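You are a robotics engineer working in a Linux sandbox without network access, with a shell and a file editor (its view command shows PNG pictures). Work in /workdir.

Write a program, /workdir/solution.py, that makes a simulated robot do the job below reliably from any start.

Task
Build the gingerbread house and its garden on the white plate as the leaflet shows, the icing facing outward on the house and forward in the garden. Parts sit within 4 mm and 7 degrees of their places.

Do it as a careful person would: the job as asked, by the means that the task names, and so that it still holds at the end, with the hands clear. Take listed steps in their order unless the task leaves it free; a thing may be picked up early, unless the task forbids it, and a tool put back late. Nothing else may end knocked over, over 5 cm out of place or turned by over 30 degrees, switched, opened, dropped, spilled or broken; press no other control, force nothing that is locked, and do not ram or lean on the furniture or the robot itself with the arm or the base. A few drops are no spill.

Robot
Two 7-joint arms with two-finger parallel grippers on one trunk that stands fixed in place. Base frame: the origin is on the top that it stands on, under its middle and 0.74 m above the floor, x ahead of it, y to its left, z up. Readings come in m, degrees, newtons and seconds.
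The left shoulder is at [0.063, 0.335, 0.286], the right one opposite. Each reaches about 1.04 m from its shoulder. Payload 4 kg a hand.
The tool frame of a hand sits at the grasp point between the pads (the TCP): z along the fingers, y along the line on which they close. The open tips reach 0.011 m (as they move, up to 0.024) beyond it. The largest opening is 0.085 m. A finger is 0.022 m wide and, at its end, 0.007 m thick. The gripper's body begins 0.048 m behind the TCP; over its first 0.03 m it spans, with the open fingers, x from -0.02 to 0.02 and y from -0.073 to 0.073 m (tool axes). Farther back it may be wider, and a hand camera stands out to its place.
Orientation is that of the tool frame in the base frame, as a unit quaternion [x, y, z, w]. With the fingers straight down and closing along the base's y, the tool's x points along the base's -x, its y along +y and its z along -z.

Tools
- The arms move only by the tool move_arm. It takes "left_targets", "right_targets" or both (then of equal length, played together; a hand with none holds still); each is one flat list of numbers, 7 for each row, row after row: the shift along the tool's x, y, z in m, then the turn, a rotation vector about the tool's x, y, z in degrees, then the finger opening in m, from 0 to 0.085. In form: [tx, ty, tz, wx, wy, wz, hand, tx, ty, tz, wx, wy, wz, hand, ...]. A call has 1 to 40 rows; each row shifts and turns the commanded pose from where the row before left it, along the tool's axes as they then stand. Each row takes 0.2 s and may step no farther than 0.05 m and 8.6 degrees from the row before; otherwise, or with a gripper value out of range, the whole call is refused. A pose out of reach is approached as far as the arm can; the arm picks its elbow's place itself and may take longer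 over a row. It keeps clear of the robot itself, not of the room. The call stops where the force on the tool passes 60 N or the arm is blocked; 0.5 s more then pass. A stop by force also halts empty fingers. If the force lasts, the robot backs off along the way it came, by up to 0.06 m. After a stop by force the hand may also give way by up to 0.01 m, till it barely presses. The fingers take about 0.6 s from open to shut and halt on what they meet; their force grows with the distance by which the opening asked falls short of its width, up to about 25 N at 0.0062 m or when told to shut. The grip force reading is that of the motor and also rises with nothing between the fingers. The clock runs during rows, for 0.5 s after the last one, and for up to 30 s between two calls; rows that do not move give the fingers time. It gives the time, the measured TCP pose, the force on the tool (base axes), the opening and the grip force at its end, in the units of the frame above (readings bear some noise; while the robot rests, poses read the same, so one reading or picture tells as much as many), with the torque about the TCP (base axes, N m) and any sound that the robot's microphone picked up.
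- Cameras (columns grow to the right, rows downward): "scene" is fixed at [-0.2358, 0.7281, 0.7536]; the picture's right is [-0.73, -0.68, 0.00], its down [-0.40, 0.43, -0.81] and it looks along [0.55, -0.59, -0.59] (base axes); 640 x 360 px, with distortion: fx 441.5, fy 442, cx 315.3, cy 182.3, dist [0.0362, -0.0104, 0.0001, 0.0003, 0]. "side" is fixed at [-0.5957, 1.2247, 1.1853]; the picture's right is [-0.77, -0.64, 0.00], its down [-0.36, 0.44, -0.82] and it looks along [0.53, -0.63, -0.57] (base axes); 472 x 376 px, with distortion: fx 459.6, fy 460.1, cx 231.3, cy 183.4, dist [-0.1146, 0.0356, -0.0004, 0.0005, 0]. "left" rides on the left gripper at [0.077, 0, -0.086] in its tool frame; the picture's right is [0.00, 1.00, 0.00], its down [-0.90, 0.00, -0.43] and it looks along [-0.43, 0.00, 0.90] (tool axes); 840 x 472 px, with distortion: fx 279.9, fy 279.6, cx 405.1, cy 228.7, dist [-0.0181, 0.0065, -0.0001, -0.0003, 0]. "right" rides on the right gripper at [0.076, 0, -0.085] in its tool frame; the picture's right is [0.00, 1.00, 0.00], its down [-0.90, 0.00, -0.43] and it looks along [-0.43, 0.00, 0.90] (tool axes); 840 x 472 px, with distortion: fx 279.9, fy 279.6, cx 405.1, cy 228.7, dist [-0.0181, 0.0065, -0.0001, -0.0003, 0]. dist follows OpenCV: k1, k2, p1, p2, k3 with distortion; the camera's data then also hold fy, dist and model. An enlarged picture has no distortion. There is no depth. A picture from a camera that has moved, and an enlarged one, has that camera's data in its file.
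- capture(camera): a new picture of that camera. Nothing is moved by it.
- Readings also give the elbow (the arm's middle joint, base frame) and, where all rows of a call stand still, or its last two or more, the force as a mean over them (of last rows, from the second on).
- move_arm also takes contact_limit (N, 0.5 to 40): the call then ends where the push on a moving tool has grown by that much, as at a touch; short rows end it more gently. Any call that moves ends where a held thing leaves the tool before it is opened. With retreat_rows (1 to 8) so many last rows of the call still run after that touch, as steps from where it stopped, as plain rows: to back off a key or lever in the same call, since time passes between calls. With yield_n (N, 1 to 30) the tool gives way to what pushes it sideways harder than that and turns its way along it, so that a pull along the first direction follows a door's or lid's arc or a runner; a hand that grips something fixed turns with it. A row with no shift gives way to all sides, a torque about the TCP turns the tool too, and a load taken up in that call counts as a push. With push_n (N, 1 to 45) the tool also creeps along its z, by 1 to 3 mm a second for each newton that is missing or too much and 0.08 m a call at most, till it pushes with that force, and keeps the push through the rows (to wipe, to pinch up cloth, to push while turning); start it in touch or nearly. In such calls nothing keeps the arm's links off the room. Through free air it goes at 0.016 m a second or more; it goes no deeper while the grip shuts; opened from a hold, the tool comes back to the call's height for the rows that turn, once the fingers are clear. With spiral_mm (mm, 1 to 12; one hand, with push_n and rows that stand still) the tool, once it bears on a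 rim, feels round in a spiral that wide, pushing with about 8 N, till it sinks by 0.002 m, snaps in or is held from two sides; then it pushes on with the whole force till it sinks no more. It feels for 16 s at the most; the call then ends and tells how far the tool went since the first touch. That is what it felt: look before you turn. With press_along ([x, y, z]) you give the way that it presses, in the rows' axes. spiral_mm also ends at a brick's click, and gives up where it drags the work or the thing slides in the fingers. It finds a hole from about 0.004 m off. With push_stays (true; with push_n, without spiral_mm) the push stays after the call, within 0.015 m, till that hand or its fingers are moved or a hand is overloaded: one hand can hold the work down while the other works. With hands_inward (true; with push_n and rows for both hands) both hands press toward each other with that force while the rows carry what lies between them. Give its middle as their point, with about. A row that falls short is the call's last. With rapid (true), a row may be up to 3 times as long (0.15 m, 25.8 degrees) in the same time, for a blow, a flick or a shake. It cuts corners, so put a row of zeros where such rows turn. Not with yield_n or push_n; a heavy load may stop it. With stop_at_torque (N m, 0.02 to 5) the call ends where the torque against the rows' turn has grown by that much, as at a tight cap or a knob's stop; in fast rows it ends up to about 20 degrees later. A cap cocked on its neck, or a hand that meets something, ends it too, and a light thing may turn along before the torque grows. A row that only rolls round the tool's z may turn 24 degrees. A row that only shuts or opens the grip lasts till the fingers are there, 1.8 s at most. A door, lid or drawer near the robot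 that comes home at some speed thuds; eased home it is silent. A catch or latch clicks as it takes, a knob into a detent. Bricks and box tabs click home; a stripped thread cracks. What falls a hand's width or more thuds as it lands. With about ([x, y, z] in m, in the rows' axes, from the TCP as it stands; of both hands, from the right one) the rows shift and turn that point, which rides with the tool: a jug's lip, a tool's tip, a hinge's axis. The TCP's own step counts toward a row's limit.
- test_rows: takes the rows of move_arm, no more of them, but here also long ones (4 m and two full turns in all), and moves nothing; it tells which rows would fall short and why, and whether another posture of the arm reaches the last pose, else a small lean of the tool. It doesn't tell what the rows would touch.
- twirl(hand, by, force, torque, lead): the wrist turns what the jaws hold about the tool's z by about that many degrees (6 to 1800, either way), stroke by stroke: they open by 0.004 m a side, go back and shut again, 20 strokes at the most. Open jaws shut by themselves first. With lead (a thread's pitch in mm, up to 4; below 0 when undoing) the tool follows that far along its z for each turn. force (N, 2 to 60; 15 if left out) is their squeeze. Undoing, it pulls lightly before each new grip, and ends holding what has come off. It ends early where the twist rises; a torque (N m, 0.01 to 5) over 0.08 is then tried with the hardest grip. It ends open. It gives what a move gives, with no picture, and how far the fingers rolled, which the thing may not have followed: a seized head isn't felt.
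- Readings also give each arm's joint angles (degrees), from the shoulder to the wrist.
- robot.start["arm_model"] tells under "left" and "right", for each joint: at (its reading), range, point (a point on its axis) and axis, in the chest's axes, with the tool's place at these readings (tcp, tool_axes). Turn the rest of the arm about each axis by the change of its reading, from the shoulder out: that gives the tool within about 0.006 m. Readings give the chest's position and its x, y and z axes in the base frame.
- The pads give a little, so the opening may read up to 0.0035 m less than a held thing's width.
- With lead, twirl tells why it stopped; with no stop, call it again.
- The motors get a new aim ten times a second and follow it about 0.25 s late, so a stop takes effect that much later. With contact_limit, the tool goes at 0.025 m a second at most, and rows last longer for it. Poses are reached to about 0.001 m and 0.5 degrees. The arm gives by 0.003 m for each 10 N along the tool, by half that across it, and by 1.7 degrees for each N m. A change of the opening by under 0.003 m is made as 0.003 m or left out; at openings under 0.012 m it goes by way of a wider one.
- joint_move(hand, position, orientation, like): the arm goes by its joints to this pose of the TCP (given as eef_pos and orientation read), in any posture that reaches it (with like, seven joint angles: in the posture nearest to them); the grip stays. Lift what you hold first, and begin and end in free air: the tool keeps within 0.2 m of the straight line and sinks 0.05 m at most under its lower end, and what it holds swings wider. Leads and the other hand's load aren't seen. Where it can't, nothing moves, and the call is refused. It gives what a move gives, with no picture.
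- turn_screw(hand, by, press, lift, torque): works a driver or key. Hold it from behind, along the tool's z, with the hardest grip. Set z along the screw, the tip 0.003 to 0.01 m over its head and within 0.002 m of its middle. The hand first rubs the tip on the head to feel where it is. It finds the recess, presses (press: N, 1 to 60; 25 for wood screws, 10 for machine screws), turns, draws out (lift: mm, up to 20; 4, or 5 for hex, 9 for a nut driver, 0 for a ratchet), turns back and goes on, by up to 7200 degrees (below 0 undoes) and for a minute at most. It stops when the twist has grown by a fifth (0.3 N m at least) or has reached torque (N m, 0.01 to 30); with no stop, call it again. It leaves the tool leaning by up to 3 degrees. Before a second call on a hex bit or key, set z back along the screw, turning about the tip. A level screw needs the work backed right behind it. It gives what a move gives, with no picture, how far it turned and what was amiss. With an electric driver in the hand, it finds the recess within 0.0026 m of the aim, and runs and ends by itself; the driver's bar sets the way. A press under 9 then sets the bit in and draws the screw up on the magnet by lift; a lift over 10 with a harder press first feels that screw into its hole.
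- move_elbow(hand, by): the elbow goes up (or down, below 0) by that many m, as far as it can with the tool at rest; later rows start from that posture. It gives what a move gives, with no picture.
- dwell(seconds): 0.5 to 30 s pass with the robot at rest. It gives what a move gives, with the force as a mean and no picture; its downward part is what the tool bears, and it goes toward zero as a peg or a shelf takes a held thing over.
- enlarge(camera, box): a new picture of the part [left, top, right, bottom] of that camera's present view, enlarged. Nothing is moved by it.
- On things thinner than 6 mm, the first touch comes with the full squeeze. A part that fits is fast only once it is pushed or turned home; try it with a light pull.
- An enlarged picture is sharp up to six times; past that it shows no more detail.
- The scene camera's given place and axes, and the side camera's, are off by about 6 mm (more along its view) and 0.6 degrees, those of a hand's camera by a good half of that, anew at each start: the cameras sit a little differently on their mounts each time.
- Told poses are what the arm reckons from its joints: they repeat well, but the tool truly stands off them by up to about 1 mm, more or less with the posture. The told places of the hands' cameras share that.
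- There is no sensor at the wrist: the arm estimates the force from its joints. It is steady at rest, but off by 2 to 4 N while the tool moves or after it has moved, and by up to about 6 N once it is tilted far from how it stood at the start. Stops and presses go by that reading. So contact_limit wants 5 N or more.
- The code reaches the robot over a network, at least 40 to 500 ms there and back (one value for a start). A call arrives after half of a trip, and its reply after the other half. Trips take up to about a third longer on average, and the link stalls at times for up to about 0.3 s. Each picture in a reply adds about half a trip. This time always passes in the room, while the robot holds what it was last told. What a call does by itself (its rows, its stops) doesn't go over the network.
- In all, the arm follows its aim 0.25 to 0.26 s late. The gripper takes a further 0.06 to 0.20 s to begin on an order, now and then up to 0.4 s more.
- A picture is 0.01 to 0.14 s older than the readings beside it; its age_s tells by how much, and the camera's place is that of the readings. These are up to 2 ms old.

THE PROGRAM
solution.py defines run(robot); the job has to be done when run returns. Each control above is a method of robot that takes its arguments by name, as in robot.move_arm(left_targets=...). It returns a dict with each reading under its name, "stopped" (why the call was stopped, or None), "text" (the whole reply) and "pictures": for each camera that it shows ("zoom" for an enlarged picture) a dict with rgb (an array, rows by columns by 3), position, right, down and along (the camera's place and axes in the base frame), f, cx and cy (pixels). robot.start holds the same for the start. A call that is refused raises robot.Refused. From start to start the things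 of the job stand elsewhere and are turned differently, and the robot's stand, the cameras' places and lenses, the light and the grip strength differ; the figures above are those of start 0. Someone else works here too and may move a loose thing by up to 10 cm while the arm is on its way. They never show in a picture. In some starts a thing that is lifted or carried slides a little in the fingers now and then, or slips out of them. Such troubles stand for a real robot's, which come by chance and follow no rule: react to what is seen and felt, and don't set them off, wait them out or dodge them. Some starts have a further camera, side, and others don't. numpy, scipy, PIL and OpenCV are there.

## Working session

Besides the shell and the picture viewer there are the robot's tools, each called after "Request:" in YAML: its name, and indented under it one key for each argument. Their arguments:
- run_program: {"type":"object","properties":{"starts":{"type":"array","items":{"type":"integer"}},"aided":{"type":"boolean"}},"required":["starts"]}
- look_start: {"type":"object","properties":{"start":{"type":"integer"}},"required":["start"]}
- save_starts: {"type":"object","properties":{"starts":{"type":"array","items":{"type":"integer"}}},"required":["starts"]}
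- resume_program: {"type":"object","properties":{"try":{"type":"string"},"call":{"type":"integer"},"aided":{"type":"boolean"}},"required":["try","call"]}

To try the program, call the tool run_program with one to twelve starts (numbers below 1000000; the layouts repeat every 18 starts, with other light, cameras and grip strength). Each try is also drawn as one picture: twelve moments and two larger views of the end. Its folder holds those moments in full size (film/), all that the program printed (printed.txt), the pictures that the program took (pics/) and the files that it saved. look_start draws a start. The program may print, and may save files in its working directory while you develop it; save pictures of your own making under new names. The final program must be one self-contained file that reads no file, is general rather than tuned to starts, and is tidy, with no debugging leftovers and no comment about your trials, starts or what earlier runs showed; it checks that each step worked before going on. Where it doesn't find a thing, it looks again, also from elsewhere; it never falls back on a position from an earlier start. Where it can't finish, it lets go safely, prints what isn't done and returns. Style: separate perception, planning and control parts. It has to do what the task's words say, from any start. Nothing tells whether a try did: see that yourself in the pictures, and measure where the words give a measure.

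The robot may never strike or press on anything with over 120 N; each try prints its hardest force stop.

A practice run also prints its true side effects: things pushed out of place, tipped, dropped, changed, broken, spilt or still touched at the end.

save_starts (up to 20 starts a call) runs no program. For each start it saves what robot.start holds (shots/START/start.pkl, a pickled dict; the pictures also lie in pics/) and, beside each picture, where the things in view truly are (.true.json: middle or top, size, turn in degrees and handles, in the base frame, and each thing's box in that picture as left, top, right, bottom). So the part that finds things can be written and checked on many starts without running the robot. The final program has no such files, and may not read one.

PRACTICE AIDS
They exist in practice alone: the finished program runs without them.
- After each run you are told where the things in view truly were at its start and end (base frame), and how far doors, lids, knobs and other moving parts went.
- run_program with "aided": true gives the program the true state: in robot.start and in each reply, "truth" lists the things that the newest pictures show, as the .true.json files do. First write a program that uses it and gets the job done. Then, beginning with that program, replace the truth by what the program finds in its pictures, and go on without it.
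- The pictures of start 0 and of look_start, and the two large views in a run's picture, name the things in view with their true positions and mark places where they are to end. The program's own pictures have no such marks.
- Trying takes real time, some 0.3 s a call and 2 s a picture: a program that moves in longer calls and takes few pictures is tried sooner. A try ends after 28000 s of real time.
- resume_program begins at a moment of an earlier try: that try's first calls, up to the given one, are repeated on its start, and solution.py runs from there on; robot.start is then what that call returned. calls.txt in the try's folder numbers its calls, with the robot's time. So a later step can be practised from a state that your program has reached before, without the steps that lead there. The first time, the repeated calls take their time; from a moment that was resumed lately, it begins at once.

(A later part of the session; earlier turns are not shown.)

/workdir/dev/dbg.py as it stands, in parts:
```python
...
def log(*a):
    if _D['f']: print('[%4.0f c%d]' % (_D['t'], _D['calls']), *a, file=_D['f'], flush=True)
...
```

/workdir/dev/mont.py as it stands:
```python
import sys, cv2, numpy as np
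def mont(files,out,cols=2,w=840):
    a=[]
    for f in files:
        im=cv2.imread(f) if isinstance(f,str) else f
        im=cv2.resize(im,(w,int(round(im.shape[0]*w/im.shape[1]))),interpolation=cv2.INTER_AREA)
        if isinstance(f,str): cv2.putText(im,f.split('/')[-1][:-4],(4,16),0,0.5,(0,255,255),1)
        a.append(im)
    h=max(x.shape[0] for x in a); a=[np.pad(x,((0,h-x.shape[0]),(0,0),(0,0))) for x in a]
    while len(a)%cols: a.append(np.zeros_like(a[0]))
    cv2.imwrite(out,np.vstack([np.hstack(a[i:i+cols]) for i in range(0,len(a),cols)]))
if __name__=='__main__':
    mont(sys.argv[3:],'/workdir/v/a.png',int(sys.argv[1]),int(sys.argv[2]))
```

View /workdir/v/a.png

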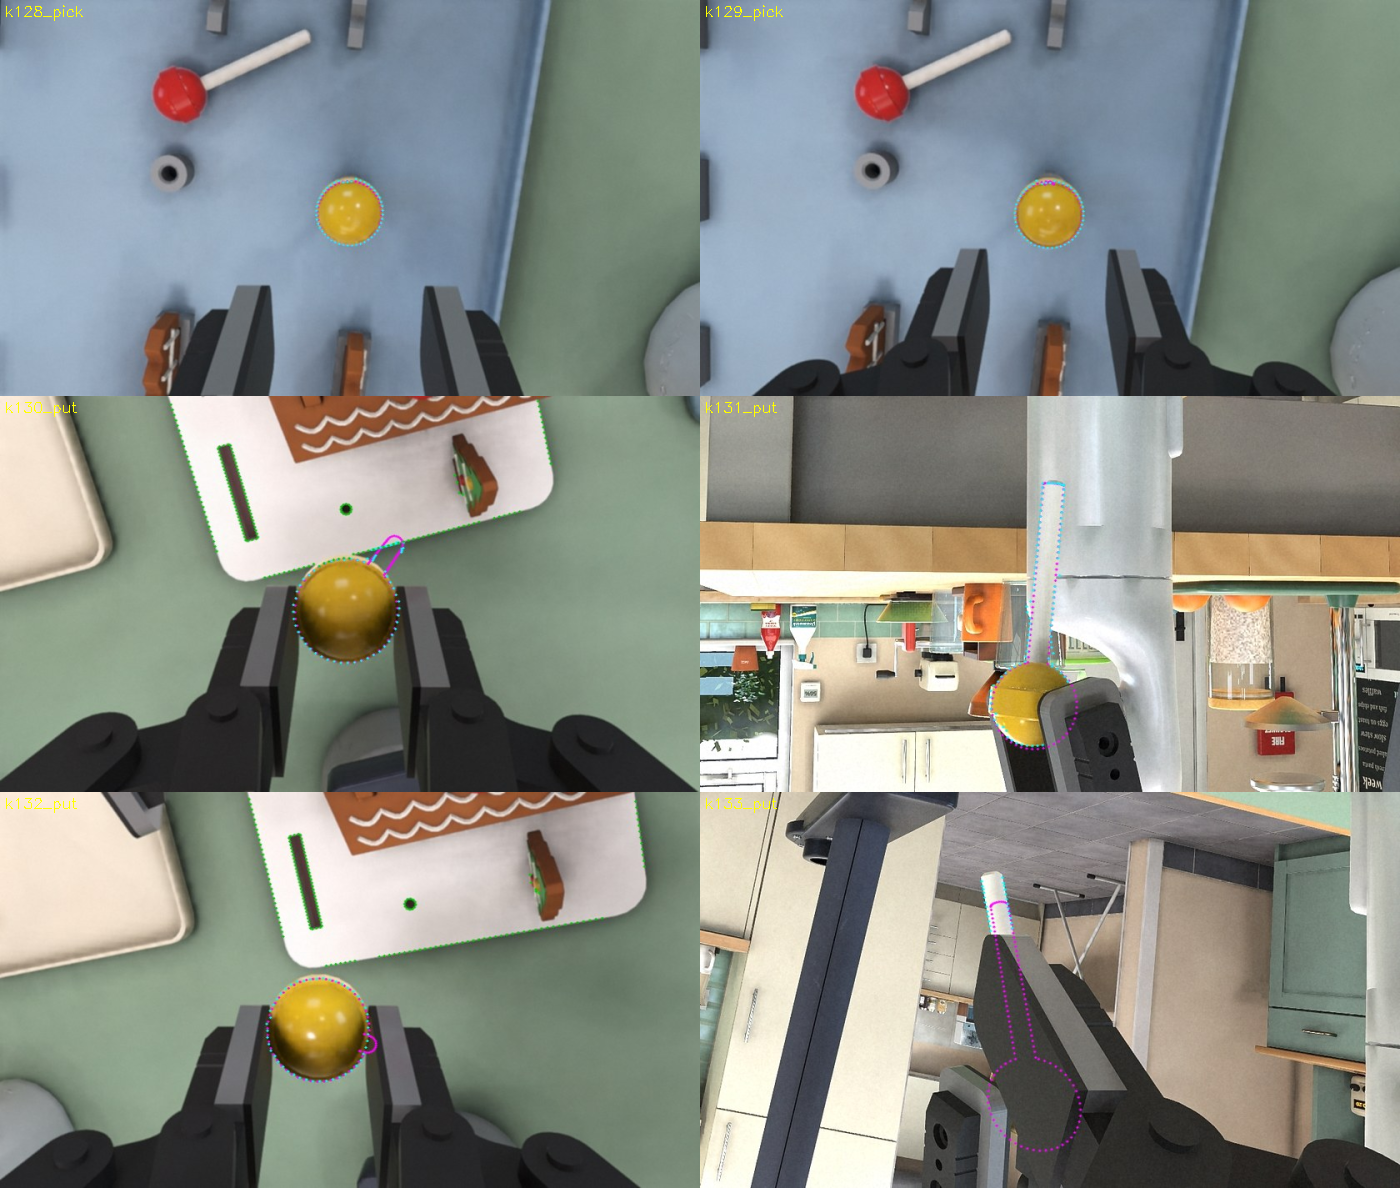

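```bash
cd /workdir && R=runs/025_start82; F=$(awk '/== candy/{p=1} p{print}' $R/log.txt | grep -o 'k[0-9]*_p[a-z]*' | head -2 | sed "s|^|$R/|; s|$|.jpg|"); grep "found candy\|again candy" $R/log.txt; R=runs/025_start57; G=$(awk '/== red/{p=1} p{print}' $R/log.txt | grep -o 'k[0-9]*_p[a-z]*' | head -2 | sed "s|^|$R/|; s|$|.jpg|"); python3 dev/mont.py 2 640 $F $G; awk '/== red/{p=1} p{print}' $R/log.txt | grep '==\|staging\|found\|at grasp' | cut -c1-150; grep -n "again fence\|found fence" runs/025_start82/log.txt | cut -c1-110
```

```text
[ 108 c46]    found candy stick [ 241.91 -458.61   10.48] 176.0 q 0.51 True
[ 618 c359]    again candy stick q 0.37 [-1.97  2.74 -0.01 -0.   -0.   -0.33]
[ 712 c403]    found candy stick [ 244.55 -465.69    5.49] -4.05 q 0.50 True
[ 761 c423]    again candy stick q 0.23 [-1.14  4.81 -0.   -0.    0.    0.17]
[ 761 c423]    found candy stick [ 238.75 -452.83   21.01] 176.25 q 0.54 True
[ 807 c443]    again candy stick q 0.49 [-1.52  1.46 -0.01  0.    0.01  0.08]
[ 830 c452]    found candy stick [ 239.9  -455.28   20.97] 176.07 q 0.50 True
[1154 c591] == red lollipop by right cost 6.4
[1281 c636] staging 100.0 [10.65 11.34 11.63 11.74]
[1281 c636] == red lollipop by right cost 15.2
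[1324 c644]   at grasp [-0.64  0.37  0.04 -0.1   0.45  0.11]
[1382 c669] == red lollipop by left cost 10.3
[1403 c677]   at grasp [ 0.42 -0.4   0.37  0.03  0.02  0.01]
[1470 c713] == fence by left cost 2.9
[1496 c725]   at grasp [-0.26  0.07  0.48 -0.14 -0.16  0.09]
[1561 c761] == fence by left cost 2.9
[1578 c769]   at grasp [-0.08 -0.34  0.1  -0.06 -0.03  0.19]
[1640 c804] == gingerbread man by right cost 1.3
[1660 c814]   at grasp [ 0.02  0.41 -0.12 -0.13  0.09  0.12]
20:[ 108 c46]    found fence [ 291.19 -278.87   24.37] -93.82 q 0.68 True
21:[ 108 c46]    found fence [ 205.85 -273.34   24.36] -92.6 q 0.57 True
317:[ 618 c359]    again fence q 0.56 [-0.25  1.94 -0.    0.02 -0.    0.25]
318:[ 618 c359]    again fence q 0.42 [-0.63  0.9  -0.01  0.01  0.01 -0.84]
331:[ 656 c376]    again fence q 0.57 [-2.12 -0.33 -0.    0.01  0.   -0.4 ]
337:[ 675 c384]    found fence [ 207.69 -275.     24.38] -93.2 q 0.61 True
345:[ 712 c403]    again fence q 0.44 [ 1.51  0.13 -0.01 -0.01  0.    0.25]
348:[ 712 c403]    again fence q 0.43 [-0.84  0.32 -0.02 -0.01  0.   -0.2 ]
374:[ 830 c452]    found fence [ 291.12 -279.2    24.36] -93.68 q 0.77 True
375:[ 830 c452]    found fence [ 206.19 -274.1    24.36] -93.17 q 0.72 True
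619:[1159 c675]    again fence q 0.49 [ 0.26 -0.68 -0.02 -0.01  0.01  0.44]
620:[1159 c675]    again fence q 0.51 [ 0.12 -0.01 -0.03  0.02  0.02 -0.83]
638:[1247 c706]    again fence q 0.42 [-1.06  0.64 -0.    0.    0.    0.59]
640:[1247 c706]    found fence [ 293.38 -279.34   24.38] -93.69 q 0.59 True
648:[1280 c723]    again fence q 0.69 [-1.99 -0.84 -0.    0.01  0.01 -0.46]
652:[1296 c731]    found fence [ 207.35 -275.92   24.38] -93.35 q 0.66 True
657:[1308 c739]    again fence q 0.48 [ 1.74 -0.14 -0.01 -0.01  0.02  0.82]
658:[1308 c739]    again fence q 0.38 [-1.2   0.27 -0.02 -0.01  0.01 -0.49]
659:[1308 c739]    found fence [ 292.7  -283.08   24.36] -93.49 q 0.52 True
791:[1655 c914]    found fence [ 207.27 -276.4    24.38] -93.69 q 0.61 True
```

View /workdir/v/a.png

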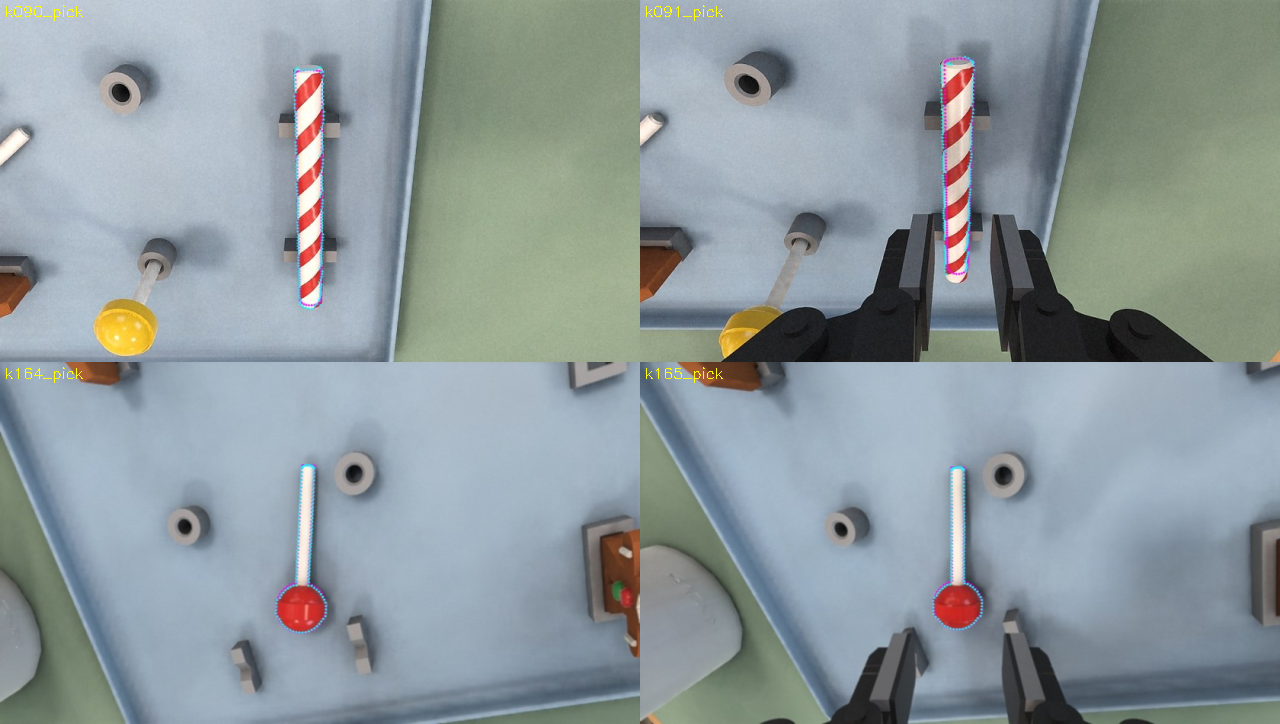

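```bash
cd /workdir && python3 - <<'E'
import glob,re,numpy as np
np.set_printoptions(suppress=True,precision=2,linewidth=170)
for f in sorted(glob.glob('runs/02[45]_*/log.txt')):
    q={'r':[],'l':[]};cal={}
    for l in open(f):
        if '] ==' in l: break
        m=re.search(r'cal (\w+) (\d) \[(.*?)\] (\S+) (\S+) \[(.*?)\]',l)
        if m: cal[m.group(1)[0]]=(m.group(2),np.array(m.group(3).split(),float),float(m.group(4)),float(m.group(5)),np.array(m.group(6).split(),float))
        m=re.search(r'found (.*?) \[(.*?)\] (\S+) q (\S+)',l)
        if m: q['r' if float(m.group(2).split()[1])<0 else 'l'].append(float(m.group(4)))
    print(f[14:16],'R q %.2f/%.2f'%(np.mean(q['r']),min(q['r'])),'L q %.2f/%.2f'%(np.mean(q['l']),min(q['l'])),'n',cal['r'][0],cal['l'][0],'cq %.2f %.2f'%(cal['r'][3],cal['l'][3]),'dplate',(cal['r'][1]-cal['l'][1])[:2],'%.2f'%(cal['r'][2]-cal['l'][2]),'R',cal['r'][4])
E
```

```text
66 R q 0.82/0.63 L q 0.87/0.81 n 4 4 cq 1.00 0.99 dplate [0.35 0.16] -0.01 R [ 0.53 -0.93  3.38 -0.03 -0.19 -0.07]
67 R q 0.87/0.69 L q 0.93/0.84 n 4 4 cq 1.00 0.99 dplate [-0.53  0.47] 0.07 R [ 1.95  0.29 -4.84  0.01  0.28 -0.05]
68 R q 0.71/0.56 L q 0.93/0.81 n 4 4 cq 0.99 0.98 dplate [1.14 1.52] -0.23 R [ 0.91 -1.49  5.48  0.28 -0.1   0.34]
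69 R q 0.82/0.67 L q 0.95/0.88 n 4 4 cq 0.99 0.99 dplate [0.98 0.37] -0.08 R [ 1.34  0.88 -3.   -0.19  0.16 -0.22]
70 R q 0.78/0.65 L q 0.92/0.86 n 4 4 cq 1.00 1.00 dplate [-0.26  0.41] -0.09 R [ 0.36  3.98 -4.8   0.25 -0.01 -0.16]
71 R q 0.67/0.56 L q 0.93/0.86 n 4 4 cq 0.98 0.98 dplate [ 1.08 -1.05] -0.12 R [ 1.42 -0.91 -2.08  0.47 -0.04  0.06]
72 R q 0.82/0.70 L q 0.91/0.86 n 4 4 cq 0.99 0.99 dplate [ 0.84 -0.37] 0.07 R [ 2.87 -0.7   7.18 -0.23 -0.02  0.2 ]
73 R q 0.83/0.73 L q 0.94/0.86 n 4 4 cq 0.98 0.99 dplate [0.03 1.28] 0.08 R [-1.19  0.19  3.86  0.03 -0.32 -0.06]
74 R q 0.85/0.71 L q 0.91/0.83 n 4 4 cq 1.00 1.00 dplate [ 0.01 -0.85] -0.15 R [-0.33  0.69  2.03  0.02  0.08 -0.13]
75 R q 0.76/0.56 L q 0.91/0.81 n 4 4 cq 1.00 1.00 dplate [-0.08  0.41] 0.38 R [-1.51  0.38  0.16 -0.04  0.1  -0.16]
76 R q 0.81/0.67 L q 0.90/0.83 n 4 4 cq 1.00 1.00 dplate [1.06 0.51] -0.06 R [ 2.7   2.34 -4.01  0.15  0.1  -0.32]
77 R q 0.87/0.71 L q 0.86/0.76 n 4 4 cq 1.00 1.00 dplate [-0.92  0.01] 0.40 R [-1.8  -1.38  1.28 -0.01 -0.23 -0.25]
55 R q 0.88/0.71 L q 0.94/0.86 n 4 4 cq 0.99 0.99 dplate [0.52 0.8 ] 0.18 R [ 3.44 -0.3  -1.33 -0.22 -0.2   0.21]
56 R q 0.79/0.69 L q 0.89/0.80 n 4 4 cq 1.00 1.00 dplate [-1.03  0.61] 0.03 R [-2.91  1.08  3.51  0.07 -0.01 -0.39]
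57 R q 0.81/0.66 L q 0.92/0.84 n 4 4 cq 0.99 1.00 dplate [1.13 0.16] 0.16 R [ 1.43  2.53  3.61 -0.15 -0.23 -0.06]
58 R q 0.71/0.52 L q 0.89/0.83 n 4 4 cq 1.00 1.00 dplate [-0.82 -1.01] 0.09 R [-1.96  0.37  4.76 -0.13 -0.19 -0.53]
62 R q 0.80/0.69 L q 0.89/0.86 n 4 4 cq 1.00 0.99 dplate [0.52 0.29] -0.12 R [ 4.07 -3.15  4.11  0.18 -0.22  0.26]
63 R q 0.79/0.64 L q 0.93/0.83 n 4 4 cq 0.99 1.00 dplate [ 0.41 -0.83] 0.10 R [ 1.5   3.29  6.32  0.2  -0.07  0.27]
78 R q 0.83/0.70 L q 0.94/0.86 n 4 4 cq 0.99 0.99 dplate [0.28 0.92] 0.16 R [ 1.8   0.41 -5.47  0.12 -0.03 -0.14]
79 R q 0.86/0.66 L q 0.93/0.83 n 4 4 cq 1.00 1.00 dplate [-0.98 -0.74] 0.16 R [-1.45 -0.12  1.1  -0.2   0.39 -0.18]
80 R q 0.74/0.61 L q 0.89/0.84 n 4 4 cq 1.00 0.99 dplate [-0.04  1.56] 0.17 R [-2.59  0.77  5.94  0.01 -0.24 -0.38]
81 R q 0.76/0.59 L q 0.80/0.73 n 4 4 cq 1.00 1.00 dplate [0.59 0.69] 0.16 R [-2.84 -3.07 -5.34 -0.08  0.14 -0.23]
82 R q 0.60/0.51 L q 0.92/0.83 n 4 4 cq 0.99 0.99 dplate [1.48 0.81] -0.02 R [-2.59  0.76  4.85  0.27  0.26 -0.22]
83 R q 0.83/0.70 L q 0.91/0.84 n 4 4 cq 1.00 0.99 dplate [-0.15  1.36] 0.13 R [-1.09  1.39 -4.3   0.02  0.38 -0.02]
```

```bash
cd /workdir && wc -l src/*.py && cat src/s6_job.py
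```

```text
  129 src/s1_geometry.py
  279 src/s2_kit.py
  433 src/s3_perception.py
  461 src/s4_planning.py
  182 src/s5_control.py
  564 src/s6_job.py
 2048 total
# ==================================================================================================
# The job
# ==================================================================================================

PLATE_SPOTS = np.array([(0.28, -0.02, 0.0), (0.3, 0.2, 0.0), (0.3, -0.25, 0.0), (0.45, 0.0, 0.0)])
TRAY_SPOTS = np.array([(0.3, -0.34, 0.03), (0.3, 0.31, 0.03)])
SEARCH_SPOTS = np.vstack([PLATE_SPOTS, [(0.3, -0.52, 0.0), (0.3, 0.52, 0.0)], TRAY_SPOTS])
ANY_ROLL = (0, 90, 180, 270)


class Crew:
    """The two arms and what they know: moves them about without collisions, and looks for things."""

    def __init__(self, robot):
        self.arms = [Arm(robot, side) for side in ("right", "left")]
        self.world = World(self.arms)

    def nearest_arm(self, point):
        return min(self.arms, key=lambda arm: (bool(arm.held), length(arm.kinematics.shoulder - point)))

    # ---- Getting about ----

    def try_to_go(self, arm, posture):
        if np.degrees(np.abs(posture - arm.joints).max()) < 1.5:
            return True
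        for refused in range(4):
            routes = plan_routes(arm.kinematics, arm.joints, posture, arm.in_tool(), self.world.obstacles(arm))
            route = next(itertools.islice(routes, refused, None), None)
            if route is None or arm.follow(route):
                return route is not None
        return False

    def go_above(self, arm, tool):
        """Brings a hand to free air above a pose, with the other arm out of the way."""
        self.park(self.world.other(arm))
        postures, margins = arm.kinematics.solve(aloft(tool, arm.in_tool())[None])
        if margins[0] < 0 or not self.try_to_go(arm, postures[0]):
            raise Trouble(f"the {arm.side} arm has no free way")

    def try_to_park(self, arm):
        return self.try_to_go(arm, np.r_[REST[:6], arm.joints[6]])

    def park(self, arm):
        if not self.try_to_park(arm):
            raise Trouble(f"the {arm.side} arm has no free way to its rest")

    def retreat(self):
        """Brings both arms from wherever they are to their rests."""
        for arm in self.arms:
            arm.withdraw()
        for arm in [arm for arm in self.arms if not self.try_to_park(arm)]:
            self.park(arm)

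    def take_stand(self, arm, target, eyes, rolls, squints=(0,), other_postures=None):
        """Brings an arm's camera to the best of the eyes that it can reach."""
        if arm.opening < WIDE_OPEN and not arm.held:
            arm.set_opening(WIDE_OPEN)
        obstacles = self.world.obstacles(arm, other_postures=other_postures)
        postures = itertools.islice(plan_views(arm, target, eyes, rolls, squints, obstacles), 12)
        return any(self.try_to_go(arm, posture) for posture in postures)

    def views_of(self, arm, target, stands, distance, radius):
        """Views of a target from about each stand: an azimuth, an elevation and the camera's possible rolls."""
        other, views = self.world.other(arm), []
        self.park(other)
        for azimuth, elevation, rolls in stands:
            if self.take_stand(arm, target, eyes_near(target, azimuth, elevation, distance), rolls):
                views.append(arm.look(target, radius, join_balls([other.balls(), MAST])))
                keep('view', views[-1])  #DBG
        return views

    def views_around(self, arm, target, distance, radius, elevation=58, azimuths=(140, 90, 0)):
        side = np.sign(arm.kinematics.shoulder[1])
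        stands = [(-azimuth * side, elevation, ANY_ROLL) for azimuth in azimuths]
        return self.views_of(arm, target, stands, distance, radius)

    # ---- The plate ----

    def search_plate(self):
        """The plate's pose and the arm that has seen it."""
        known = [plate[:3, 3] for plate in self.world.plates.values()][:1]
        for spot, arm in itertools.product([*known, *PLATE_SPOTS], self.arms[::-1]):
            for view in self.views_of(arm, spot, [(180, 80, ANY_ROLL)], 0.45, 0.24) if not arm.held else []:
                found = find_plate(view, spot, self.world.built)
                log('plate', found.pose[:3, 3] / MM, yaw_of(found.pose), found.quality)  #DBG
                if found.quality > 0.6:
                    return found.pose, arm
        raise Trouble("the plate was not found")

    def locate_plate(self):
        """Finds the plate and, the first time, how each hand's camera really sits."""
        plate, arm = self.search_plate()
        plates = self.world.plates
        if plates:
            moved = plate @ inverse(plates[arm])
            plates.update({arm: moved @ plates[arm] for arm in self.arms})
        else:
            plates.update({arm: self.calibrate_on(plate, arm) for arm in self.arms[::-1]})

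    def calibrate_on(self, plate, arm):
        side = np.sign(arm.kinematics.shoulder[1])
        stands = [(azimuth * side, 62, [roll * side]) for azimuth, roll in ((130, 0), (90, 90), (20, 180), (60, 270))]
        views = self.views_of(arm, plate[:3, 3], stands, 0.33, 0.14)
        if len(views) > 2:
            correction, found = calibrate(views, plate)
            log('cal', arm.side, len(views), found.pose[:3, 3] / MM, yaw_of(found.pose), found.quality, step6(correction))  #DBG
            if found.quality > 0.8:
                arm.correction = correction
                return found.pose
        raise Trouble("the plate could not be measured")

    # ---- The parts ----

    def survey(self, spot, distance=0.42, radius=0.21):
        """Looks at a spot from three sides: forgets the loose parts that are gone and finds those that lack."""
        world, arm = self.world, self.nearest_arm(spot)
        views = self.views_around(arm, spot, distance, radius)
        if len(views) < 2:
            return views
        for part in list(world.loose):
            found = refit(part, views, world.parts(arm, part), 2 * MM)
            if sum(edges.expected > 20 for edges in found.traces) > 1:
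                log('   again', part.shape.name, 'q %.2f' % found.quality, step6(inverse(part.pose) @ found.pose))  #DBG
                part.pose = found.pose
                if found.quality < GOOD_FIT or not part.sure:
                    world.loose.remove(part)
        found = find_parts(views, spot, world.lacking(), world.parts(arm))
        world.loose += found
        for part in found:
            self.make_out(part, views)
            world.loose.remove(part)
            world.adopt(arm, part)
            if part.centre[0] < 0.5:
                world.far_edge = max(world.far_edge, part.balls[:, 0].max())
        report_parts(found)  #DBG
        return views

    def make_out(self, part, views):
        """Finds out which way a biscuit faces, looking at both its faces if the views don't tell."""
        arm = self.nearest_arm(part.centre)
        others = self.world.parts(arm, part)
        known = identify(part, views, others)
        if known is None:
            facing = np.degrees(np.arctan2(part.pose[1, 1], part.pose[0, 1]))
            stands = [(facing + about, 48, ANY_ROLL) for about in (0, 180)]
            log('closer look at', part.shape.name)  #DBG
            known = identify(part, self.views_of(arm, part.centre, stands, 0.33, 0.08), others)
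        part.sure = known is not None
        if known:
            part.shape, part.pose = known.shape, known.pose

    def take_stock(self):
        """Surveys both trays, and then the rest of the table for as long as a part is lacking."""
        for spot in TRAY_SPOTS:
            self.survey(spot)
        for spot in SEARCH_SPOTS:
            if self.world.lacking():
                self.survey(spot)

    def parts_for(self, place):
        parts = [part for part in self.world.loose if part.shape is place.shape and part.sure]
        if not parts:
            raise Trouble(f"no {place.shape.name} was found")
        return parts

    def inspect(self, places):
        """Looks at built parts from several sides; gives what is seen of those that are not in their places."""
        world = self.world
        arm = self.nearest_arm(world.plates[self.arms[0]][:3, 3])
        plate, amiss = world.plates[arm], {}
        views = self.views_around(arm, plate[:3, 3] + 40 * MM * UP, 0.36, 0.17, 52, (180, 100, 0, -80))
        for view in views:
            seen = register(view.among(world.parts(arm)), plate, plate[:3, 3])
            if seen is None:
                raise Trouble("the plate is not where it was")
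            view.pose = plate @ inverse(seen) @ view.pose
        for place in places:
            others = parts_on(plate, {other: pose for other, pose in world.built.items() if other is not place})
            found = refit_built(place, world.built[place], plate, views, others)
            log('   inspect', place.shape.name, 'q %.2f n %d' % (found.quality, found.in_sight), step6(inverse(plate @ place.pose) @ found.pose))  #DBG
            if found.quality > 0.4 and place.holds(inverse(plate) @ found.pose):
                world.built[place] = inverse(plate) @ found.pose
            elif found.in_sight > 40:
                amiss[place] = Part(place.shape, found.pose, found.quality > GOOD_FIT, plate[:3, :3] @ place.way_out)
        for view in views: keep('inspect', view, [(p.shape, p.pose) for p in world.parts(arm)])  #DBG
        return amiss


class Pick:
    """Takes a part from where it stands."""

    def __init__(self, crew, transfer):
        self.crew, self.world = crew, crew.world
        self.arm, self.part, self.grasp = transfer.arm, transfer.part, transfer.grasp
        self.views = []

    def tool(self, back=0.0):
        return self.part.pose @ self.grasp.tool @ shift(z=-back)

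    def look(self, reach):
        arm, part = self.arm, self.part
        self.views.append(arm.look(part.centre, 0.08))
        found = refit(part, self.views, self.world.parts(arm, part), reach)
        latest = Fit(found.pose, found.traces[-1:])
        keep('pick', self.views[-1], [(part.shape, found.pose)], found.traces[-1])  #DBG
        log('  pick look q %.2f n %d' % (latest.quality, latest.in_sight), step6(inverse(part.pose) @ found.pose))  #DBG
        if latest.in_sight > 15 and latest.quality < 0.45:
            raise Trouble(f"the {part.shape.name} is not where it was")
        part.pose = found.pose

    def approach(self):
        arm = self.arm
        arm.set_opening(self.grasp.grip.width + OPEN_BY)
        self.crew.go_above(arm, self.tool(BACK_OFF))
        self.look(6 * MM)
        if not arm.advance(self.tool(BACK_OFF), 15 * MM):
            raise Trouble("the hand met something on its way down")
        self.look(3 * MM)
        if not (arm.advance(self.tool(BACK_OFF - 12 * MM)) and arm.move(self.tool(), contact_limit=TOUCH)):
            if self.part.lies:
                self.world.clutter = join_balls([self.world.clutter, arm.hand(-15 * MM)])
            raise Trouble(f"the fingers met something beside the {self.part.shape.name}")
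        log('  at grasp', step6(inverse(self.tool()) @ arm.pose))  #DBG

    def lift(self):
        arm, part, grasp = self.arm, self.part, self.grasp
        if not arm.grip(grasp.grip):
            raise Trouble(f"the fingers did not get hold of the {part.shape.name}")
        held = inverse(arm.pose) @ part.pose
        off_middle = transform(held @ grasp.tool, grasp.spot)[1]
        arm.held, arm.way_back = Part(part.shape, shifted(held, [0, -off_middle, 0])), []
        self.world.loose.remove(part)
        self.world.clutter = NO_BALLS
        if part.shape is ROOF and abs(part.pose[2, 3] - SKIN - TRAY_FLOOR) < 2.5 * MM:
            self.world.vacant.append(part.centre)
        arm.move(shifted(arm.aim, 16 * MM * part.way_out), 4 * MM)
        arm.withdraw()
        log('  lifted gap %.1f force %.1f' % (arm.gap / MM, arm.squeeze))  #DBG

    def perform(self):
        self.approach()
        self.lift()


class Placing:
    """Brings a held part into its place on the plate, watched from the side by the other arm."""
    HIGH, ENTERED = 16 * MM, 3.6 * MM
    OFFSETS = np.array([(0, 0), (0, 0), (0, 0), (0, 0.4), (0, -0.4), (0.5, 0), (-0.5, 0), (0, 0.8), (0, -0.8)]) * MM

    def __init__(self, crew, transfer):
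        self.crew, self.world, self.transfer = crew, crew.world, transfer
        self.arm, self.watcher = transfer.arm, crew.world.other(transfer.arm)
        self.place, self.name = transfer.place, transfer.place.shape.name
        self.plates, self.watched = dict(self.world.plates), False
        self.lined_up = self.place.depth + self.place.clear
        self.offset, self.drift = np.zeros(3), 0.0

    # ---- Poses, by their height over the part's seat ----

    @property
    def plate(self):
        return self.plates[self.arm]

    @property
    def way_out(self):
        return self.plate[:3, :3] @ self.place.way_out

    def part_at(self, height, aside=False):
        away = height * self.place.way_out + aside * np.array(self.place.aside) + self.offset
        return self.plate @ shifted(self.transfer.goal, away)

    def tool_at(self, height, aside=False):
        return self.part_at(height, aside) @ inverse(self.arm.held.pose)

    def waiting_tool(self):
        return self.tool_at(self.place.depth + self.HIGH, aside=True)

    # ---- Measuring ----

    def post_watcher(self, other_eye=None):
        """Brings the watcher to where it sees the part across the holding hand's line of sight, or another."""
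        arm, high = self.arm, self.waiting_tool()
        low, seated = self.tool_at(self.lined_up), self.tool_at(0)
        sweep = [arm.pose, shifted(high, (arm.pose - high)[:3, 3] / 2), high, seated, seated @ shift(z=-BACK_OFF)]
        standing = join_balls([part.balls[::3] for part in parts_on(self.plate, self.world.built)])
        blockers = join_balls([standing, MAST, move_balls(low, hand_balls(arm.opening))])
        part = Part(self.place.shape, low @ arm.held.pose)
        backdrop = standing if part.shape in (ROOF, *UPRIGHT_BISCUITS) else NO_BALLS
        other_eye = transform(low, arm.camera[:3, 3]) if other_eye is None else other_eye
        foot, eyes = eyes_beside(part, other_eye, blockers, backdrop)
        eyes = [(eye, cost + 2 * sum(angle_between(eye - foot, old - foot) < 20 for old in self.transfer.eyes_tried))
                for eye, cost in eyes]
        postures = arm.kinematics.solve(np.array(sweep))[0]
        posted = self.crew.take_stand(self.watcher, foot + 50 * MM * UP, eyes, ANY_ROLL, (-25, 0, 25), postures)
        self.transfer.eyes_tried.append(self.watcher.eye)
        self.plates[self.watcher] = self.world.plates[self.watcher]
        log('  watcher', posted, self.transfer.eyes_tried[-1] - foot)  #DBG
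        return posted

    def views(self, part, across):
        """Both cameras' views of a part, each set right by where it shows the plate.

        If an eye is given to look across, the watcher moves on and adds a view from a second stand.
        """
        target, views = part.centre, []
        radius = max(np.ptp(part.balls[:, :3], axis=0).max() / 2 + 12 * MM, 55 * MM)
        for arm in [self.arm] + [self.watcher] * self.watched * (1 if across is None else 2):
            if len(views) == 2:
                self.post_watcher(across)
            view = arm.look(target, radius, self.world.other(arm).hand())
            plate = register(view.among(self.world.parts(arm) + [part]), self.plates[arm], target)
            view.plate_trace = _D['plate_trace']  #DBG
            if plate is None:
                keep('lost', view)  #DBG
                raise Trouble("the plate is not where it was")
            self.plates[arm] = plate
            view.pose = self.plate @ inverse(plate) @ view.pose
            views.append(view)
        return views

    def find(self, part, reach, blockers=NO_BALLS, flat=False, search=False, across=None):
        """Fits the part that is, or has just been, between the fingers.

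        A part that hangs flat between the pads is square to them. A search allows for a slide.
        """
        views = [view.among(parts_on(self.plate, self.world.built), blockers) for view in self.views(part, across)]
        frame, askew = self.arm.pose @ shift(*self.transfer.grasp.spot), 0.22 if flat else 2
        local = inverse(frame) @ part.pose

        def fit_from(slide):
            guess = frame @ slide @ (squared(local) if flat else local)
            return fit(part.shape, guess, views, leeway(4, 2, 4, askew, 5, askew), reach, frame)

        found = fit_from(np.eye(4))
        if search and found.quality < 0.65:
            slides = [shift(z=z * MM) @ turn("y", angle) for z in (0, 8) for angle in (-30, -15, 0, 15, 30)]
            found = best_of([found, *map(fit_from, slides[:2] + slides[3:])])
        for view, edges in zip(views, found.traces):  #DBG
            keep('put', view, [(part.shape, found.pose)], edges)  #DBG
        log('   part q %.2f' % found.quality, [(e.matches(), e.expected) for e in found.traces], step6(inverse(part.pose) @ found.pose), 'from seat', step6(inverse(self.part_at(0)) @ found.pose))  #DBG
        return found

    def measure(self, reach, **options):
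        """Finds anew how the part sits in the fingers; gives by how much that has changed."""
        part = self.arm.carried
        found = self.find(part, reach, flat=self.transfer.grasp.grip is FACE_GRIP, **options)
        if found.quality < 0.35:
            if self.arm.squeeze < WEAK_GRIP / 2:
                self.arm.note_loss()
            raise Trouble(f"the {self.name} is not seen in the fingers")
        self.arm.held.pose = inverse(self.arm.pose) @ found.pose
        return length((Part(part.shape, found.pose).balls - part.balls)[:, :3]).max()

    # ---- Moving ----

    def hover(self):
        for _ in range(3):
            self.crew.go_above(self.arm, self.waiting_tool())
            self.watched = self.post_watcher()
            if self.measure(8 * MM, search=True) < 12 * MM:
                return
        raise Trouble(f"the {self.name} does not keep still in the fingers")

    def lower(self):
        arm = self.arm
        if not (arm.advance(shifted(self.waiting_tool(), 70 * MM * UP), 15 * MM)
                and arm.advance(self.waiting_tool(), contact_limit=TOUCH)):
            raise Trouble(f"the {self.name} met something on its way down")
        if self.measure(4 * MM, search=True) > 3 * MM:
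            arm.move(self.waiting_tool(), 5 * MM)
        arm.advance(self.tool_at(self.lined_up + 2 * MM, aside=True), 5 * MM)

    def descend(self, heights, give):
        """Lowers the part by steps, until the arm's lag and the push that it feels come to so much give."""
        arm, force = self.arm, self.arm.force
        for height in dict.fromkeys(np.maximum(heights, self.place.drop)):
            tool = self.tool_at(height)
            arm.move(tool, 2 * MM)
            lag, push = dot((arm.pose - tool)[:3, 3], self.way_out), dot(arm.force - force, self.way_out)
            log('    h %.1f lag %.1f push %.1f' % (height / MM, lag / MM, push), step6(inverse(self.part_at(height)) @ arm.carried.pose), 'F', arm.force, 'g %.1f/%.1f' % (arm.gap / MM, arm.squeeze))  #DBG
            if arm.stopped or lag > give / 3 and lag + GIVE_PER_NEWTON * push > give:
                return

    def line_up(self, second_opinion):
        """Hangs the part just above its place and measures it there."""
        arm = self.arm
        for _ in range(3):
            arm.move(self.tool_at(self.lined_up), 4 * MM)
            blind = sight_share(arm.carried, arm.eye) < 0.35
            across = self.watcher.eye if blind else arm.eye if second_opinion else None
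            if self.measure(3 * MM, across=across) < 2.5 * MM:
                return

    def enter(self, offset):
        """Tries to bring the part past the rim of its place; true if it is seen to be in, else it is lifted again."""
        arm, depth, along = self.arm, self.place.depth, self.transfer.goal[:3, 0]
        above = arm.aim
        self.offset = (offset[0] + self.drift) * along + offset[1] * np.cross(self.place.way_out, along)
        self.descend([depth + MM], 2.2 * MM)
        self.descend([depth - 1.6 * MM, depth - self.ENTERED], 1.3 * MM)
        wanted = Part(self.place.shape, self.part_at(depth - self.ENTERED))
        found = self.find(arm.carried, 4 * MM, holder_balls(Part(wanted.shape, self.part_at(0))))
        off = (Part(wanted.shape, found.pose).balls - wanted.balls)[:, :3]
        log('  enter rise %.1f far %.1f' % (dot(off.mean(0), self.way_out) / MM, length(off).max() / MM))  #DBG
        if found.quality > 0.35 and dot(off.mean(0), self.way_out) < 1.9 * MM and length(off).max() < 3.6 * MM:
            return True
        if found.quality > 0.7 and wanted.shape in UPRIGHT_BISCUITS:
            self.allow_for_catch(found.pose)
        arm.move(above, 4 * MM)
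        return False

    def allow_for_catch(self, pose):
        """A biscuit that has swung in the fingers is caught at the end of its slot where it is higher."""
        self.arm.held.pose = inverse(self.arm.pose) @ pose
        slope = dot(pose[:3, 0], self.way_out)
        if abs(slope) > np.radians(1.8):
            self.drift -= 0.35 * MM * np.sign(slope)

    def insert(self):
        self.arm.way_back.append(self.tool_at(self.lined_up + 2 * MM))
        for tries, offset in enumerate(self.OFFSETS):
            self.line_up(second_opinion=tries in (2, 5))
            if self.enter(offset):
                return self.descend([self.place.depth - 7 * MM, 0.0], 2.2 * MM)
        raise Trouble(f"the {self.name} does not go into its place")

    def let_go(self):
        """Releases the part and backs off; true if the part is then seen in its place."""
        arm, part = self.arm, self.arm.carried
        self.offset = np.zeros(3)
        self.world.built[self.place] = inverse(self.plate) @ part.pose
        arm.way_back = [arm.aim @ shift(z=-BACK_OFF)]
        arm.release()
        arm.move(arm.way_back.pop(), 6 * MM)
        seated = self.world.built.pop(self.place)
        try:
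            found = self.find(Part(part.shape, self.part_at(0)), 4 * MM, holder_balls(part))
            seated = inverse(self.plate) @ found.pose
        finally:
            self.world.built[self.place] = seated
        self.crew.try_to_park(self.watcher)
        arm.withdraw()
        return found.quality > 0.45 and self.place.holds(seated)

    def perform(self):
        self.hover()
        self.lower()
        self.insert()
        return self.let_go()


class Job:
    """Works through the leaflet. After a setback it backs off, looks at everything anew and carries on."""

    def __init__(self, robot):
        self.crew = Crew(robot)
        self.world, self.transfer = self.crew.world, None
        self.amiss = []

    def carry_on(self):
        self.crew.retreat()
        self.crew.locate_plate()
        if self.transfer and self.transfer.arm.held:
            self.deliver()
        self.transfer = None
        self.crew.take_stock()
        for _ in range(2 * len(ALL_PLACES)):
            if self.world.open_places():
                self.transfer = self.plan(self.world.open_places())
                log('== %s by %s cost %.1f' % (self.transfer.part.shape.name, self.transfer.arm.side, self.transfer.cost))  #DBG
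                Pick(self.crew, self.transfer).perform()
                self.deliver()
                save_state(self)  #DBG
            elif self.review(ALL_PLACES, fixed=BEARING_PLACES):
                return

    def plan(self, places):
        """The next transfer. A lying lollipop may have rolled, and may have to be laid elsewhere first."""
        crew, world, place = self.crew, self.world, places[0]
        if place.shape not in LOLLIPOPS or not crew.parts_for(place)[0].lies:
            alike = [other for other in places if other.shape is place.shape]
            transfer = plan_next(world, crew.parts_for(place), alike)
        else:
            views = crew.survey(crew.parts_for(place)[0].centre, 0.3, 0.11)
            part = crew.parts_for(place)[0]
            felt = world.clutter
            world.clutter = join_balls([felt, find_clutter(views, part, world.parts(crew.arms[0], part))])
            keep('clutter', views[-1], [(part.shape, part.pose)], dots=world.clutter[:, :3])  #DBG
            transfer = plan_from_lying(world, part, place)
            if transfer is None:
                world.clutter = NO_BALLS
                transfer = plan_from_lying(world, part, place)
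        if transfer is None:
            raise Trouble(f"no way was found to bring the {place.shape.name} to its place")
        return transfer

    def deliver(self):
        transfer = self.transfer
        if transfer.place not in ALL_PLACES:
            self.lay_down(transfer.goal)
        elif not Placing(self.crew, transfer).perform():
            self.review([transfer.place])
        self.transfer = None

    def lay_down(self, pose):
        arm = self.transfer.arm
        tool = pose @ inverse(arm.held.pose)
        self.crew.go_above(arm, tool)
        arm.advance(shifted(tool, 30 * MM * UP), 15 * MM)
        arm.move(tool, contact_limit=TOUCH)
        self.world.loose.append(arm.carried)
        arm.way_back = [arm.aim @ shift(z=-BACK_OFF)]
        arm.release()
        arm.withdraw()

    def review(self, places, fixed=()):
        """Inspects places and reopens those that are amiss, unless they are fixed; true if none is reopened."""
        amiss = self.crew.inspect(places)
        self.amiss = [place for place in amiss if place in fixed]
        reopened = [place for place in amiss if place not in fixed]
        for place in reopened:
            log('REOPEN', place.shape.name)  #DBG
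            del self.world.built[place]
            self.world.loose += [amiss[place]] * amiss[place].sure
        return not reopened

    def note_setback(self):
        if self.transfer:
            self.world.failed.append(self.transfer)

    def wind_up(self):
        """Puts back what is still held and takes the hands away."""
        self.crew.retreat()
        if self.transfer and self.transfer.arm.held:
            self.lay_down(self.transfer.part.pose)
            self.crew.retreat()

    def undone(self):
        return [place.shape.name for place in ALL_PLACES if place not in self.world.built or place in self.amiss]


def run(robot):
    begin(robot)  #DBG
    job = Job(robot)
    restore(job)  #DBG
    setbacks = Counter()
    while max(setbacks.values(), default=0) < 7 and setbacks.total() < 25:
        try:
            job.carry_on()
            break
        except (Trouble, robot.Refused) as trouble:
            print("Setback:", trouble)
            log('TROUBLE', trouble)  #DBG
            setbacks[len(job.world.built)] += 1
            job.note_setback()
            if give_up(setbacks): break  #DBG
    for _ in range(3):
        try:
            job.wind_up()
            break
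        except (Trouble, robot.Refused) as trouble:
            print("Setback while winding up:", trouble)
    print("Not done: " + ", ".join(job.undone()) if job.undone() else "The house and its garden are built.")
    log('END', job.undone())  #DBG
```

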